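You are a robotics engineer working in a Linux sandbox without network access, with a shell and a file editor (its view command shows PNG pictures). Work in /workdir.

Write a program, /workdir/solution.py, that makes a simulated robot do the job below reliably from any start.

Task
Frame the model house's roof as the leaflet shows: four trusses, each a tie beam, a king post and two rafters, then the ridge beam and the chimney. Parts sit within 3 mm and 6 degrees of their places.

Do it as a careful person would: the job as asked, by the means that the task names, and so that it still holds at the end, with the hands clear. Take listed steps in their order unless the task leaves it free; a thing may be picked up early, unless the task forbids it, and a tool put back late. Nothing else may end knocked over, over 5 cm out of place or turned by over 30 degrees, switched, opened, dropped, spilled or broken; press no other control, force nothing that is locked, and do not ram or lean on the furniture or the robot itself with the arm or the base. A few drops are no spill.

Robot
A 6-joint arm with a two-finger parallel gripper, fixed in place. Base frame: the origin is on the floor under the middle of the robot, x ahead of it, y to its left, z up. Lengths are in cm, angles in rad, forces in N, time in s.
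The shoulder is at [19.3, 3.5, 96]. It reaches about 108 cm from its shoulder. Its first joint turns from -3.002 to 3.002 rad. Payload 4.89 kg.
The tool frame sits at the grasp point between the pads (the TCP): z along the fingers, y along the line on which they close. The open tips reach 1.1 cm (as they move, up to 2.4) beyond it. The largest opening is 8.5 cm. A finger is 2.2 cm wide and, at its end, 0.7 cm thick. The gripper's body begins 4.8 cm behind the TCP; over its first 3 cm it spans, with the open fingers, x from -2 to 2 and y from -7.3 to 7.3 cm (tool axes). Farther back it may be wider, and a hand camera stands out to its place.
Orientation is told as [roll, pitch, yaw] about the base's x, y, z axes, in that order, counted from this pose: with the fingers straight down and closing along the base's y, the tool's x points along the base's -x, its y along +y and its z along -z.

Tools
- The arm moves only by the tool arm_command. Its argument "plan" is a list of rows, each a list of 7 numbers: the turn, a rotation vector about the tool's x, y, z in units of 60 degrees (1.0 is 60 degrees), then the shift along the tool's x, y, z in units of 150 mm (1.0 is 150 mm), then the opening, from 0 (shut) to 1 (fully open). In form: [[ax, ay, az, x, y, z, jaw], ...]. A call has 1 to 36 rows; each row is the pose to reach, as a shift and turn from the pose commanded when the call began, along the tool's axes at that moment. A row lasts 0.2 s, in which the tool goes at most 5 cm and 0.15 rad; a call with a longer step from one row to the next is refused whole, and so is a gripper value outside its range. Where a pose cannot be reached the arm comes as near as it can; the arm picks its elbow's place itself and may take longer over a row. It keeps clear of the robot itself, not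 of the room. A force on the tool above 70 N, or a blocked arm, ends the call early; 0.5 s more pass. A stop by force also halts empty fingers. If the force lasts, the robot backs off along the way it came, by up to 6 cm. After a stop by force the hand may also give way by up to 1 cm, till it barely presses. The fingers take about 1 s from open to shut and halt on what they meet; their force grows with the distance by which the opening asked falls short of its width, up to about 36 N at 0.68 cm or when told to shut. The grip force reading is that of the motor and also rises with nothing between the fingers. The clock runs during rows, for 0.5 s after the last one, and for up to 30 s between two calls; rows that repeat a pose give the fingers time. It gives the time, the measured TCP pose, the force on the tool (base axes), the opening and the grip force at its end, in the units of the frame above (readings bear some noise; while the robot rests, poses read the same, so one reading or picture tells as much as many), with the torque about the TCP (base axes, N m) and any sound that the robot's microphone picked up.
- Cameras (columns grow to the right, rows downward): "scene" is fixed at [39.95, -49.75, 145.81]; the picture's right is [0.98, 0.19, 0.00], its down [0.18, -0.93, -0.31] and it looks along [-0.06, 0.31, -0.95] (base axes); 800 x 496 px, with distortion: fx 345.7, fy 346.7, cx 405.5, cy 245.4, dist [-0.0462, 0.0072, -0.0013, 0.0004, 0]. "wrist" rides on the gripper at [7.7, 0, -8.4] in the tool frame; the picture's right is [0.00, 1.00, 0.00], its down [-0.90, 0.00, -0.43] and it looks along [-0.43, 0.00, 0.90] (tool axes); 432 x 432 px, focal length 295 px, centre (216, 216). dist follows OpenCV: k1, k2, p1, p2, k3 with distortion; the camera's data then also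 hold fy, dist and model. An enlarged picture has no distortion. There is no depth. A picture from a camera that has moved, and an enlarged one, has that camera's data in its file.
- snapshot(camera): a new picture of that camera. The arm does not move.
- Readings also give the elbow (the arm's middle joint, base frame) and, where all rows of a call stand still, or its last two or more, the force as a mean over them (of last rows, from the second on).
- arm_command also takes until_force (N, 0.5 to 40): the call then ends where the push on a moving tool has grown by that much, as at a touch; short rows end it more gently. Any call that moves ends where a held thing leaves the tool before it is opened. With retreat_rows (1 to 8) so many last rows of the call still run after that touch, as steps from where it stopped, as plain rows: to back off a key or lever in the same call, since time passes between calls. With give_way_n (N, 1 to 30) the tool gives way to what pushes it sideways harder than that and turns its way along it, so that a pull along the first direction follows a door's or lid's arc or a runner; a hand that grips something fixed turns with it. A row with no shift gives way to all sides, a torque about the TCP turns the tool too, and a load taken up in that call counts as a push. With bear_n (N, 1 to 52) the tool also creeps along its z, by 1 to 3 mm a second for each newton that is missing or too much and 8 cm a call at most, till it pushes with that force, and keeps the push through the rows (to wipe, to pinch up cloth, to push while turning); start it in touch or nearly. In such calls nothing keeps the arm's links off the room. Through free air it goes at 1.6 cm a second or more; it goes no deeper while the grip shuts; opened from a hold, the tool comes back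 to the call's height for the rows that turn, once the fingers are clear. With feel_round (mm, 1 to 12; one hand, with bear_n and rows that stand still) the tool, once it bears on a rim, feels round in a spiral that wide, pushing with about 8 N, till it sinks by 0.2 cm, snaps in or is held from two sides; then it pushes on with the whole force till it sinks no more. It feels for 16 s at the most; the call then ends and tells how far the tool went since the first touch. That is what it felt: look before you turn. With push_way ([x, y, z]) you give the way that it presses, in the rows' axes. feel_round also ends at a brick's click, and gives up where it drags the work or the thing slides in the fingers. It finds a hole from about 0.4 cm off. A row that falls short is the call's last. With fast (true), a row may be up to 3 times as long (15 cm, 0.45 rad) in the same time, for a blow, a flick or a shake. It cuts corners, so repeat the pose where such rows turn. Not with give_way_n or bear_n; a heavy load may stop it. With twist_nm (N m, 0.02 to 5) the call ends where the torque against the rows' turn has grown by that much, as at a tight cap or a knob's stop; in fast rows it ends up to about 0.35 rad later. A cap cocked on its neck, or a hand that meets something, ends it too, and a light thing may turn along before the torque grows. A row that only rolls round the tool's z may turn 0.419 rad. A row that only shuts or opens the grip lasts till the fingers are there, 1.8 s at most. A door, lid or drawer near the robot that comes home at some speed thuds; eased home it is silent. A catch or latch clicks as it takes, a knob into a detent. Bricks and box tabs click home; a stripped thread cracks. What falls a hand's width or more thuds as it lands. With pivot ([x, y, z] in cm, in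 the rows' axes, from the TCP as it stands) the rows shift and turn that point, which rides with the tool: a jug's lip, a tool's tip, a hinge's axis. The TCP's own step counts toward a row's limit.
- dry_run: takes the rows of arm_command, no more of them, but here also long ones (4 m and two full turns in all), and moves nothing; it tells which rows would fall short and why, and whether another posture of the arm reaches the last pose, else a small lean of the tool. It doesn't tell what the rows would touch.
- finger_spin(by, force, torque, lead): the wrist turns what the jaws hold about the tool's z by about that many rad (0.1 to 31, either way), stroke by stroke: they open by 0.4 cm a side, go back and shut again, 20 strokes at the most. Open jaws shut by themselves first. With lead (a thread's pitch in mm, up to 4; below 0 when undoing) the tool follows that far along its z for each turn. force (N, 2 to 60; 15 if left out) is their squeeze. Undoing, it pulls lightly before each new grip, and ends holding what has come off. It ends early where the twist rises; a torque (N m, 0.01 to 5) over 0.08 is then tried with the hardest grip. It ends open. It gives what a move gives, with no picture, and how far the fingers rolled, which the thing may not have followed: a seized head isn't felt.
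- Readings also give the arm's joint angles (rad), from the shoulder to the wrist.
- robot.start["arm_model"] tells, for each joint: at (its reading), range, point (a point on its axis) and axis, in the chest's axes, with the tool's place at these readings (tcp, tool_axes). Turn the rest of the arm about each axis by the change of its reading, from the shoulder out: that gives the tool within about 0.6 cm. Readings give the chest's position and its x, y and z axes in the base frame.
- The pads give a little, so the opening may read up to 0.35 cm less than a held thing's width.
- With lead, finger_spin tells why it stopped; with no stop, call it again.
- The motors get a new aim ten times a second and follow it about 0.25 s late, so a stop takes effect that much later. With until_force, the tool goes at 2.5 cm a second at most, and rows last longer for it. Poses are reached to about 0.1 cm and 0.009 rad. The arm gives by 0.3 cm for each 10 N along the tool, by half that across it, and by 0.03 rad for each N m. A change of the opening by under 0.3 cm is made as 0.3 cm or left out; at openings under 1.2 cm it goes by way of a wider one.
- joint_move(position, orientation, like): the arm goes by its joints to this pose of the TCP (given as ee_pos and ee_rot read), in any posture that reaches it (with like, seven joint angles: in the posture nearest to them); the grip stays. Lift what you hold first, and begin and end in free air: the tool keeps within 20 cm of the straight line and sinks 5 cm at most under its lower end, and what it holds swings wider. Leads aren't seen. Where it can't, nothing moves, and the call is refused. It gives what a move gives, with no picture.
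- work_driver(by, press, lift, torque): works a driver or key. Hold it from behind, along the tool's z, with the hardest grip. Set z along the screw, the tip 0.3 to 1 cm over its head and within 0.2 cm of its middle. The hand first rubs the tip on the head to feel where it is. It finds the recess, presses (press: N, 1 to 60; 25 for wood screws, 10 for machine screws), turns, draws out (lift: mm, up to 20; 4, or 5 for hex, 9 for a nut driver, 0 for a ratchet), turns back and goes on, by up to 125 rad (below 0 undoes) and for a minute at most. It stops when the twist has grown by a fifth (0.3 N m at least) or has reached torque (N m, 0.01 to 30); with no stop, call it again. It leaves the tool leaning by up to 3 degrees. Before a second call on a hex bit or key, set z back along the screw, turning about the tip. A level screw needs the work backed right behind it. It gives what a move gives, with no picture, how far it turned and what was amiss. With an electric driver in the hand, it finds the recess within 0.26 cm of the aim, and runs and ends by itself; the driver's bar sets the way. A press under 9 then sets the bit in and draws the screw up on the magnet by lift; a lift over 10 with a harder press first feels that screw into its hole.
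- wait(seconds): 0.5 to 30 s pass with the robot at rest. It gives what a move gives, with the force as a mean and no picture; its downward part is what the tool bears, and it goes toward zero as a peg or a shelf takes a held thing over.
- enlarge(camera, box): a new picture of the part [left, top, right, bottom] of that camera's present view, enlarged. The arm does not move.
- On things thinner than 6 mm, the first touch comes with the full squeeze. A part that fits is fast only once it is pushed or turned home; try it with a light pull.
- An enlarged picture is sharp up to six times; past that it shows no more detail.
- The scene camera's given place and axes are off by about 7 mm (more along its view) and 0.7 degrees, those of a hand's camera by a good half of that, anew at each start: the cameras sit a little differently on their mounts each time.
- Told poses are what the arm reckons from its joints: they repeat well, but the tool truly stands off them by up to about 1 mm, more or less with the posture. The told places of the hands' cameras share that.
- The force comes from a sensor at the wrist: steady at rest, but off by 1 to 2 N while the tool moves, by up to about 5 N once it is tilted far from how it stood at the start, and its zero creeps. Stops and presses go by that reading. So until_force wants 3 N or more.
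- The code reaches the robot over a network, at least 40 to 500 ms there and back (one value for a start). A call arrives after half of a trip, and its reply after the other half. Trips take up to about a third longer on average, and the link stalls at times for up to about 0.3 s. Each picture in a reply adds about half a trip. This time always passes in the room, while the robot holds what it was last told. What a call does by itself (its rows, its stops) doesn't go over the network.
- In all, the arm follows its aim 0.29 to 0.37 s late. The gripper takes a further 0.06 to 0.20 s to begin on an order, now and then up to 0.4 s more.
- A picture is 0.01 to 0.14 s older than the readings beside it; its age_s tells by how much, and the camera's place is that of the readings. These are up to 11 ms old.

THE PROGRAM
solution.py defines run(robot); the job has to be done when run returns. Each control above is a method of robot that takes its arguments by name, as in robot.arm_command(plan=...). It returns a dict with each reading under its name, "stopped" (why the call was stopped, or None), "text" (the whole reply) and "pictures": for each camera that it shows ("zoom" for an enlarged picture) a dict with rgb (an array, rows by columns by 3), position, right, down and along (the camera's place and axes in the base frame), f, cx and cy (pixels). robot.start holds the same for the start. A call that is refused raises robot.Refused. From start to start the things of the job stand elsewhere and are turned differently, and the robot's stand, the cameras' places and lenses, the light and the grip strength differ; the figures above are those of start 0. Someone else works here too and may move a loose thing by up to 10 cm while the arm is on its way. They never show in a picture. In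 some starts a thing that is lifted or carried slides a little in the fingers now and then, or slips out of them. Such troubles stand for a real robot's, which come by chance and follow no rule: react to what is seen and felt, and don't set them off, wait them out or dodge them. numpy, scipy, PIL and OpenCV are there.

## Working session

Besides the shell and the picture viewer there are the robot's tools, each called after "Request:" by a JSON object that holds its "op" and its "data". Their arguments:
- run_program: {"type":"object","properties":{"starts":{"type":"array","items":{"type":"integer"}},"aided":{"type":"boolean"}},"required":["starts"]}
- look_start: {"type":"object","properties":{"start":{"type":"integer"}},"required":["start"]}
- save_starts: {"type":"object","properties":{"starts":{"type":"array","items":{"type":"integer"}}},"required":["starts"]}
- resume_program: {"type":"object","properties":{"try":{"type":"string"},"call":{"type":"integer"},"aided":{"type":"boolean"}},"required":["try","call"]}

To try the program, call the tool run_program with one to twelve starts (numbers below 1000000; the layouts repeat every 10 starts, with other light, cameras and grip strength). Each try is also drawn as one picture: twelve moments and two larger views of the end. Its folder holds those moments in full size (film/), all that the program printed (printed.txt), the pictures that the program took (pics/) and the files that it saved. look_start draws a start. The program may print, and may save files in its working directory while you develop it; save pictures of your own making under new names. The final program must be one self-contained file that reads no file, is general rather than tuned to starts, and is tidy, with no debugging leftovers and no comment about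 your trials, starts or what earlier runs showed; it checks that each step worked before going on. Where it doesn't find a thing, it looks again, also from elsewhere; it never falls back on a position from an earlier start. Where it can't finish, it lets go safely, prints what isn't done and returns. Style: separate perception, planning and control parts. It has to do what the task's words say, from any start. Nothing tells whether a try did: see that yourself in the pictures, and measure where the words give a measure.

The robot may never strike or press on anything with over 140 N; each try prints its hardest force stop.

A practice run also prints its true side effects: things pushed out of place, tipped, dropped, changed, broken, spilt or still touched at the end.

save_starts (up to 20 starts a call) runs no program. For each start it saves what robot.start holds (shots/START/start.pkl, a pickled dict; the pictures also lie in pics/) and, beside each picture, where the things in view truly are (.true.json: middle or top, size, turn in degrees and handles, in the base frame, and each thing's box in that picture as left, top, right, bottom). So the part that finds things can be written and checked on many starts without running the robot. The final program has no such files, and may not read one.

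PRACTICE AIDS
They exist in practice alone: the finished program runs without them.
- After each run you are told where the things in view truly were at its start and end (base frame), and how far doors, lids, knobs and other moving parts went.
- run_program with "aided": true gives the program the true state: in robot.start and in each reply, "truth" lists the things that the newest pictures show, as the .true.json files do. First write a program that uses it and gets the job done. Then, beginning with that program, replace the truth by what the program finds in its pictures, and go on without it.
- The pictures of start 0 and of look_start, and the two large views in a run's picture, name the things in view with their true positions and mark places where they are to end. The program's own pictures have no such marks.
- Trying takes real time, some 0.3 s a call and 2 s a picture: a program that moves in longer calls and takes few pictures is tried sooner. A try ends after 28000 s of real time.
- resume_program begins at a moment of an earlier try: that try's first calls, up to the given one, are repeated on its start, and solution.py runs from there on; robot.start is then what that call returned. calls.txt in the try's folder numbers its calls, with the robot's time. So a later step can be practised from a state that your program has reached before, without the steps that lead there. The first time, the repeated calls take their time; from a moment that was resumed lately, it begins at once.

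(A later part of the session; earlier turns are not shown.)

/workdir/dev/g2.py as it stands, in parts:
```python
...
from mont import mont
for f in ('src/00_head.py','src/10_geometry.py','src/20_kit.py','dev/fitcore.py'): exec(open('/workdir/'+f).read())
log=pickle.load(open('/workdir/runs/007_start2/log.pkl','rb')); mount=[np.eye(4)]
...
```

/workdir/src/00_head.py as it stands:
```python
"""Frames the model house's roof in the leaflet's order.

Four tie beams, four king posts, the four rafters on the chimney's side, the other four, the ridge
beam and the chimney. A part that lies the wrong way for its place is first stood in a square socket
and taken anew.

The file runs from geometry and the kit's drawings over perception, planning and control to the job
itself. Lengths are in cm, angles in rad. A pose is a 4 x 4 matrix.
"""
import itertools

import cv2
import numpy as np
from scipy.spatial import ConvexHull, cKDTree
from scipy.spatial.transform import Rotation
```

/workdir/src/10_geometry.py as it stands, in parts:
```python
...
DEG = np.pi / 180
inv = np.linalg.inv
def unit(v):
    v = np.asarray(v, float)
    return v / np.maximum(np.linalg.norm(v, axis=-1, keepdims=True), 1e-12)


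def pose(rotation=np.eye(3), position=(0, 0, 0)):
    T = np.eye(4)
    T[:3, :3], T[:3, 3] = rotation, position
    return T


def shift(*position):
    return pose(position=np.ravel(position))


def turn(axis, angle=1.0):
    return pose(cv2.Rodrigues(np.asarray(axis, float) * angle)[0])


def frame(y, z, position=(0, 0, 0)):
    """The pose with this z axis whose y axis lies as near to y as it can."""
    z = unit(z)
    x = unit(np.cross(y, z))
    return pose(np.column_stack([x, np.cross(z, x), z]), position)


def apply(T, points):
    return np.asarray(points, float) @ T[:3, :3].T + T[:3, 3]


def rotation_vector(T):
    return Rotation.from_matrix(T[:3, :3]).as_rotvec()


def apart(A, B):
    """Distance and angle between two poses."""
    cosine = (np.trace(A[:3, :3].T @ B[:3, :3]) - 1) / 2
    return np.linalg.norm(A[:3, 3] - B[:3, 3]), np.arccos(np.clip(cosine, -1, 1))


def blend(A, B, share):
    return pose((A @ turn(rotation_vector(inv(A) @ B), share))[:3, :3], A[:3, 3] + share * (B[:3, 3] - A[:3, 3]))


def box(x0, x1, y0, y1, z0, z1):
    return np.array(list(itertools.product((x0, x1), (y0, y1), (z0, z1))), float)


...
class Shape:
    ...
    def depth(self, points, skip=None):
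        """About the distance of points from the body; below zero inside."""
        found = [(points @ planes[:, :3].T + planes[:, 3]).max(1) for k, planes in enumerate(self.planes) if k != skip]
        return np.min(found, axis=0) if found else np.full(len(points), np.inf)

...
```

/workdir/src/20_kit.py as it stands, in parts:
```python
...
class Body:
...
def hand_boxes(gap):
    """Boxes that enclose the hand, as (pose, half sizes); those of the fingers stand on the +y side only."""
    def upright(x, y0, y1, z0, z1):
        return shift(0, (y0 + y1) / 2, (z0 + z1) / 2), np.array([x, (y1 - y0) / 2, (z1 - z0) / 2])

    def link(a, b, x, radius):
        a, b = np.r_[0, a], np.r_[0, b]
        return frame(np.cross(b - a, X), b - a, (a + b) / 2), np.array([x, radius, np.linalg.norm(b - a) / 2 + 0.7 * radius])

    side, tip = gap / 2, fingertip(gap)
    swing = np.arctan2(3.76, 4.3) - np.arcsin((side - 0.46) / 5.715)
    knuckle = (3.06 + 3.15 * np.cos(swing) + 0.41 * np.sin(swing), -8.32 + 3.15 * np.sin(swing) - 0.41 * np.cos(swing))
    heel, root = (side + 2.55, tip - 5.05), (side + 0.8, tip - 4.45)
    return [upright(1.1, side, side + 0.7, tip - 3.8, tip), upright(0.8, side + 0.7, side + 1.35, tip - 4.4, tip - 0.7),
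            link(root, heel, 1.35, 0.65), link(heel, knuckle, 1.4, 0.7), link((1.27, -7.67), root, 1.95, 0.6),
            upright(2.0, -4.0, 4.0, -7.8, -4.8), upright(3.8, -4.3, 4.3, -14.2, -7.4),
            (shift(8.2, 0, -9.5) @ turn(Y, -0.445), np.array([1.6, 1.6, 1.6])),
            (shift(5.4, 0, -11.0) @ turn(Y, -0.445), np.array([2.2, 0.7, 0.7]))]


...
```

View /workdir/v/a.png

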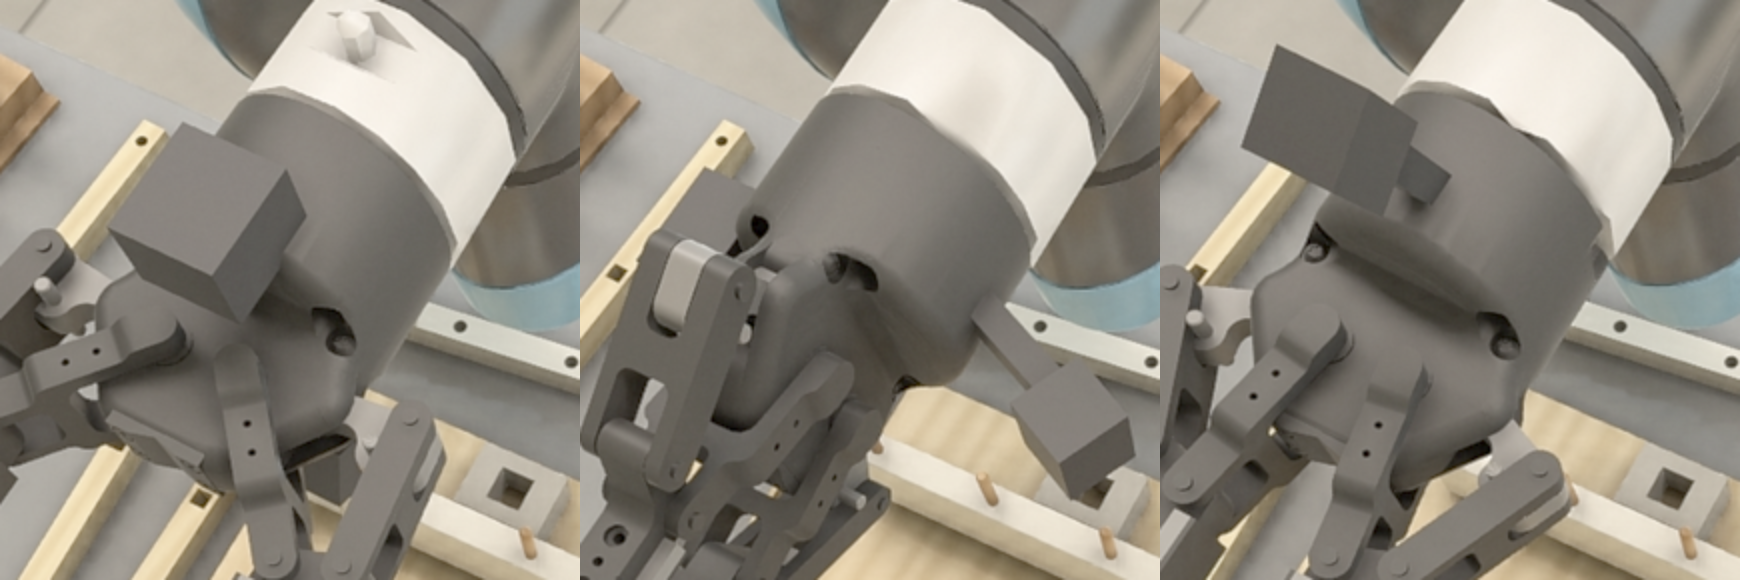

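```bash
cd /workdir; python3 - <<'E'
s=open('src/20_kit.py').read()
s=s.replace("upright(0.8, side + 0.7, side + 1.35, tip - 4.4, tip - 0.7)","upright(1.0, side + 0.7, side + 1.35, tip - 4.4, tip - 0.7)")
s=s.replace("""            (shift(8.2, 0, -9.5) @ turn(Y, -0.445), np.array([1.6, 1.6, 1.6])),
""","""            (shift(8.2, 0, -9.5) @ turn(Y, -0.445), np.array([1.8, 1.8, 1.5])),
            (shift(-5.0, 0, -9.6), np.array([1.9, 1.9, 2.1])),
""")
open('src/20_kit.py','w').write(s)
E
cat > src/40_motion.py <<'E'

# ======================================================================================================
# Planning: reach, room and ways
# ======================================================================================================

FULL_GAP = 8.5
DOWN = pose(np.diag([-1.0, 1.0, -1.0]))
HAND_MARGINS = np.array([0.0, 0.03, 0.25, 0.3, 0.3, 0.3, 0.6, 0.6, 0.6, 0.6])
LINK_RADIUS = 6.0


class Kinematics:
    """The six-joint arm with its elbow up, sized from the robot's own description."""

    def __init__(self, start):
        model = start["arm_model"]
        used = [0, 1, 3, 4, 5, 6]
        point, axis = np.array(model["point"])[used], np.array(model["axis"])[used]
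        self.base = point[0] + start["chest position"]
        self.upper = np.linalg.norm(np.cross(point[2] - point[1], axis[1]))
        self.fore = np.linalg.norm(np.cross(point[3] - point[2], axis[1]))
        self.side = (point[4] - point[0]) @ axis[1]
        self.link = abs((point[5] - point[4]) @ axis[4])
        self.hand = (np.array(model["tcp"]) - point[4]) @ axis[5]
        self.low, self.high = np.array(model["range"])[used].T
        self.low, self.high = np.maximum(self.low + 0.06, (-9, -9, 0.3, -9, 0.4, -9)), np.minimum(self.high - 0.06, (9, 9, 2.7, 9, 2.74, 9))

    def joints(self, T):
        """Joint angles for a tool pose, or None where it is out of easy reach."""
        along = T[:3, 2]
        centre = T[:3, 3] - self.hand * along - self.base
        span = np.hypot(*centre[:2])
        if span < self.side + 8:
            return None
        pan = np.arctan2(centre[1], centre[0]) - np.arcsin(self.side / span)
        radial, lateral = np.array([np.cos(pan), np.sin(pan), 0]), np.array([-np.sin(pan), np.cos(pan), 0])
        a_r, a_l, a_z = along @ radial, along @ lateral, along[2]
        pitch = np.arctan2(-a_r, -a_z)
        link = np.cos(pitch) * radial - np.sin(pitch) * Z
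        r, z = centre @ radial - self.link * np.cos(pitch), centre[2] + self.link * np.sin(pitch)
        cosine = (r * r + z * z - self.upper ** 2 - self.fore ** 2) / (2 * self.upper * self.fore)
        if abs(cosine) > 1:
            return None
        elbow = np.arccos(cosine)
        shoulder = np.arctan2(r, z) - np.arctan2(self.fore * np.sin(elbow), self.upper + self.fore * cosine)
        q = np.array([pan, shoulder, elbow, shoulder + elbow - pitch, np.arccos(np.clip(a_l, -1, 1)),
                      np.arctan2(T[:3, 1] @ link, -T[:3, 0] @ link)])
        return q if (q > self.low).all() and (q < self.high).all() else None

    def skeleton(self, q):
        """The tool's pose, and the points from the elbow out to the back of the hand."""
        radial, lateral = np.array([np.cos(q[0]), np.sin(q[0]), 0]), np.array([-np.sin(q[0]), np.cos(q[0]), 0])
        pitch = q[1] + q[2] - q[3]
        elbow = self.base + self.upper * (np.sin(q[1]) * radial + np.cos(q[1]) * Z)
        wrist = elbow + self.fore * (np.sin(q[1] + q[2]) * radial + np.cos(q[1] + q[2]) * Z)
        link = np.cos(pitch) * radial - np.sin(pitch) * Z
        along = np.cos(q[4]) * lateral - np.sin(q[4]) * (np.sin(pitch) * radial + np.cos(pitch) * Z)
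        centre = wrist + self.side * lateral + self.link * link
        T = frame(np.cross(link, along), along, centre + self.hand * along) @ turn(Z, q[5])
        return T, np.array([elbow, wrist, wrist + self.side * lateral, centre, centre + (self.hand - 18) * along])

    def bearing(self, point):
        return np.arctan2(point[1] - self.base[1], point[0] - self.base[0])

    def outward(self, point):
        return unit((np.asarray(point) - self.base) * (1, 1, 0))


class Space:
    """The things on the table as a cloud of points, to tell how much room the robot and its load have."""

    def __init__(self, kinematics, bodies, table):
        self.kinematics, self.table = kinematics, table
        self.cloud = np.vstack([apply(body.T, body.shape.surface) for body in bodies] or [np.zeros((1, 3))])
        self.coarse = self.cloud[::7]
        self.tree = cKDTree(self.cloud)
        self._boxes = {}

    def near(self, point, radius):
        return self.cloud[self.tree.query_ball_point(point, radius, return_sorted=False)]

    def hand_room(self, T, gap):
        """The least room around hand and arm at a tool pose, up to 3 cm; below zero where they cannot be."""
        q = self.kinematics.joints(T)
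        if q is None:
            return -9.0
        if gap not in self._boxes:
            boxes = hand_boxes(gap)
            corners = np.array([apply(B, box(*np.outer(half, (-1, 1)).ravel())) for B, half in boxes])
            self._boxes[gap] = ([inv(B) for B, _ in boxes], [half for _, half in boxes],
                                np.concatenate([corners, corners * (1, -1, 1)], axis=1))
        backs, halves, corners = self._boxes[gap]
        room = min(3.0, ((corners @ T[2, :3]).min(1) + T[2, 3] - self.table - HAND_MARGINS).min())
        joints = self.kinematics.skeleton(q)[1]
        room = min(room, joints[:, 2].min() - LINK_RADIUS - self.table)
        if room < 0:
            return room
        points = apply(inv(T), self.near(apply(T, (1, 0, -6)), 14))
        points[:, 1] = np.abs(points[:, 1])
        for back, half, margin, ends in zip(backs, halves, HAND_MARGINS, corners):
            reach = room + margin
            close = points[(points[:, 2] < ends[:, 2].max() + reach) & (points[:, 2] > ends[:, 2].min() - reach)]
            if len(close):
                outside = np.abs(apply(back, close)) - half
                distance = np.linalg.norm(np.maximum(outside, 0), axis=1) + np.minimum(outside.max(1), 0)
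                room = min(room, distance.min() - margin)
                if room < 0:
                    return room
        tall = self.coarse[self.coarse[:, 2] > joints[:, 2].min() - LINK_RADIUS - room]
        for a, b in zip(joints[:-1], joints[1:]) if len(tall) else ():
            share = np.clip((tall - a) @ (b - a) / ((b - a) @ (b - a)), 0, 1)
            room = min(room, np.linalg.norm(tall - a - np.outer(share, b - a), axis=1).min() - LINK_RADIUS)
        return room

    def load_room(self, shape, T):
        """The least room around a part at a pose, up to 3 cm."""
        room = min(3.0, apply(T, shape.corners)[:, 2].min() - self.table)
        points = self.near(apply(T, shape.centre), shape.radius + 3)
        return min(room, shape.depth(apply(inv(T), points)).min()) if len(points) else room

    def room(self, T, gap, load=None):
        """As hand_room, with a load: a body whose pose is given in the tool frame."""
        room = self.hand_room(T, gap)
        return room if load is None or room < 0 else min(room, self.load_room(load.shape, T @ load.T))

    def raised(self, T, rise):
        """The pose so much higher, drawn in towards the robot as far as its reach calls for."""
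        for pull in np.arange(0, 1.5 * rise + 0.1, 0.5):
            higher = shift(rise * Z - pull * self.kinematics.outward(T[:3, 3])) @ T
            if self.kinematics.joints(higher) is not None:
                return higher
        return None

    def swing(self, A, B):
        """Poses along which the joints turn evenly from A to B."""
        a, b = self.kinematics.joints(A), self.kinematics.joints(B)
        if a is None or b is None:
            return straight(A, B)
        count = int(np.ceil(max(np.abs(b - a).max() / 0.12, np.abs(b - a)[:3].max() / 0.025, 1)))
        return [self.kinematics.skeleton(a + (b - a) * k / count)[0] for k in range(1, count)] + [B]

    def way(self, A, B, gap, load=None):
        """Legs that lead from A to B, as low as leaves them room; None if there are none."""
        ends = [max(self.room(T, gap, load), -0.3) for T in (A, B)]

        def clear(poses, need):
            return all(self.room(T, gap, load) >= need for T in poses)

        distance, angle = apart(A, B)
        if distance < 6 and angle < 0.3 and clear(straight(A, B)[:-1], min(*ends, 1.5) - 0.3):
            return [straight(A, B)]
        for height in np.arange(min(A[2, 3], B[2, 3]), self.table + 46, 2.5):
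            up, over = (T if T[2, 3] > height - 0.5 else self.raised(T, height - T[2, 3]) for T in (A, B))
            if up is None or over is None:
                continue
            across = self.swing(up, over)
            if (clear([up, *across], 2.0) and (up is A or clear(straight(A, up), min(ends[0], 0.3) - 0.3))
                    and (over is B or clear(straight(over, B), min(ends[1], 0.3) - 0.3))):
                return [straight(A, up)] * (up is not A) + [across] + [straight(over, B)] * (over is not B)
        return None


def straight(A, B, spacing=1.0):
    distance, angle = apart(A, B)
    count = int(np.ceil(max(distance / spacing, angle / 0.1, 1)))
    return [blend(A, B, k / count) for k in range(1, count + 1)]

E
cat > src/60_control.py <<'E'

# ======================================================================================================
# Control
# ======================================================================================================

MAX_ROWS, ROW_SHIFT, ROW_TURN = 36, 4.6, 0.138


class Arm:
    """Sends moves to the robot and keeps its last readings. Rows count from where the tool is measured to be."""

    def __init__(self, robot):
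        self.robot, self.reading = robot, robot.start
        self.opening = min(self.gap, FULL_GAP)

    @property
    def tool(self):
        turned = Rotation.from_euler("xyz", self.reading["ee_rot"]).as_matrix()
        return pose(turned, self.reading["ee_pos"]) @ DOWN

    @property
    def gap(self):
        return self.reading["finger_gap"]

    @property
    def force(self):
        return np.array(self.reading.get("mean force", self.reading["wrist_force"]))

    def send(self, poses, **options):
        """One call; tells whether it ran through."""
        back = inv(self.tool)
        plan = [[*(rotation_vector(back @ T) / (60 * DEG)).tolist(), *((back @ T)[:3, 3] / 15).tolist(),
                 float(self.opening / FULL_GAP)] for T in poses]
        self.reading = self.robot.arm_command(plan=plan, **options)
        return not self.reading["stopped"]

    def follow(self, poses, pace=1.0):
        """Goes along closely spaced poses, easing in and out; tells whether it got to the last."""
        poses = [self.tool, *poses]
        effort = np.cumsum([0] + [max(np.divide(apart(A, B), (ROW_SHIFT, ROW_TURN))) / pace + 1e-9
                                  for A, B in zip(poses[:-1], poses[1:])])
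        calls = int(np.ceil(effort[-1] / (MAX_ROWS - 5)))
        for call in range(calls):
            length = effort[-1] / calls
            rows = np.arange(int(np.ceil(length)) + 2) + 0.5
            speed = np.minimum(1, np.minimum(rows, len(rows) - rows) / 2)
            marks = np.interp(length * (call + np.cumsum(speed) / speed.sum()), effort, np.arange(len(poses)))
            way = [blend(poses[int(k)], poses[min(int(k) + 1, len(poses) - 1)], k % 1) for k in marks]
            way = [*straight(self.tool, way[0], ROW_SHIFT / 2), *way[1:], way[-1]]
            if not self.send(way[:MAX_ROWS]) or apart(self.tool, way[-1])[0] > 0.7:
                return False
        return True

    def line(self, T, pace=0.5):
        return self.follow(straight(self.tool, T), pace)

    def settle(self, T, within=0.025):
        """Takes out the small error that a move leaves."""
        for _ in range(4):
            distance, angle = apart(self.tool, T)
            if distance < within and angle < 0.0025:
                return
            self.send(straight(self.tool, T, 0.5) + [T, T])

    def feel(self, T, force, step, **options):
        """Goes straight to T in short rows until something resists; tells whether it got there."""
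        poses = straight(self.tool, T, step)
        return all(self.send(poses[k:k + MAX_ROWS], until_force=force, **options) for k in range(0, len(poses), MAX_ROWS))

    def grip(self, opening):
        self.opening = opening
        self.send([self.tool] * 3)

    def photograph(self, zoom=1.0, centre=(216, 216)):
        if zoom <= 1:
            return self.robot.snapshot(camera="wrist")["pictures"]["wrist"]
        half = 216 / zoom
        u, v = np.clip(centre, half, 432 - half).tolist()
        return self.robot.enlarge(camera="wrist", box=[u - half, v - half, u + half, v + half])["pictures"]["zoom"]

E
cat > dev/survey_run.py <<'E'
import pickle
def run(robot):
    arm=Arm(robot); kin=Kinematics(robot.start); log=[]
    q=kin.joints(arm.tool); print(q.round(3),robot.start['joint angles'],apart(kin.skeleton(q)[0],arm.tool))
    sp=Space(kin,[],74.)
    house=[t for t in robot.start['truth'] if t['name']=='model house'][0]; H=np.array(house['centre']); az=kin.bearing(H)
    p=robot.start['pictures']['wrist']; Xc=inv(arm.tool)@pose(np.c_[p['right'],p['down'],p['along']],p['position'])
    def shot(name,T,zoom=1):
        for leg in sp.way(arm.tool,T,8.5):
            if not arm.follow(leg): print('short',name,arm.reading['text'])
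        log.append(dict(arm.photograph(zoom),name=name,tool=arm.tool,gap=arm.gap))
        print(name,np.round(apart(arm.tool,T),3),np.round(kin.joints(arm.tool)-np.array(arm.reading['joint angles'])[[0,1,3,4,5,6]],3))
    def ring(r,a,z): return shift(kin.base[0],kin.base[1],0)@turn(Z,a)@shift(r,0,z)@DOWN
    for a in (-48,-16,16,48): shot('inner',ring(47,az+a*DEG,106))
    for a in (48,24,0,-24,-48): shot('outer',ring(74,az+a*DEG,106))
    for yaw,tilt in ((-80,0),(0,-20),(80,0),(0,20)):
        R=turn(Z,az+yaw*DEG)@turn(Y,-tilt*DEG)@DOWN@Xc
        shot('house',pose(R[:3,:3],H-R[:3,2]*38)@inv(Xc),1.5)
    pickle.dump(dict(log=log,start=robot.start),open('log.pkl','wb'))
E
cat src/00_head.py src/10_geometry.py src/20_kit.py src/40_motion.py src/60_control.py dev/survey_run.py > solution.py
```

```text
(no output)
```

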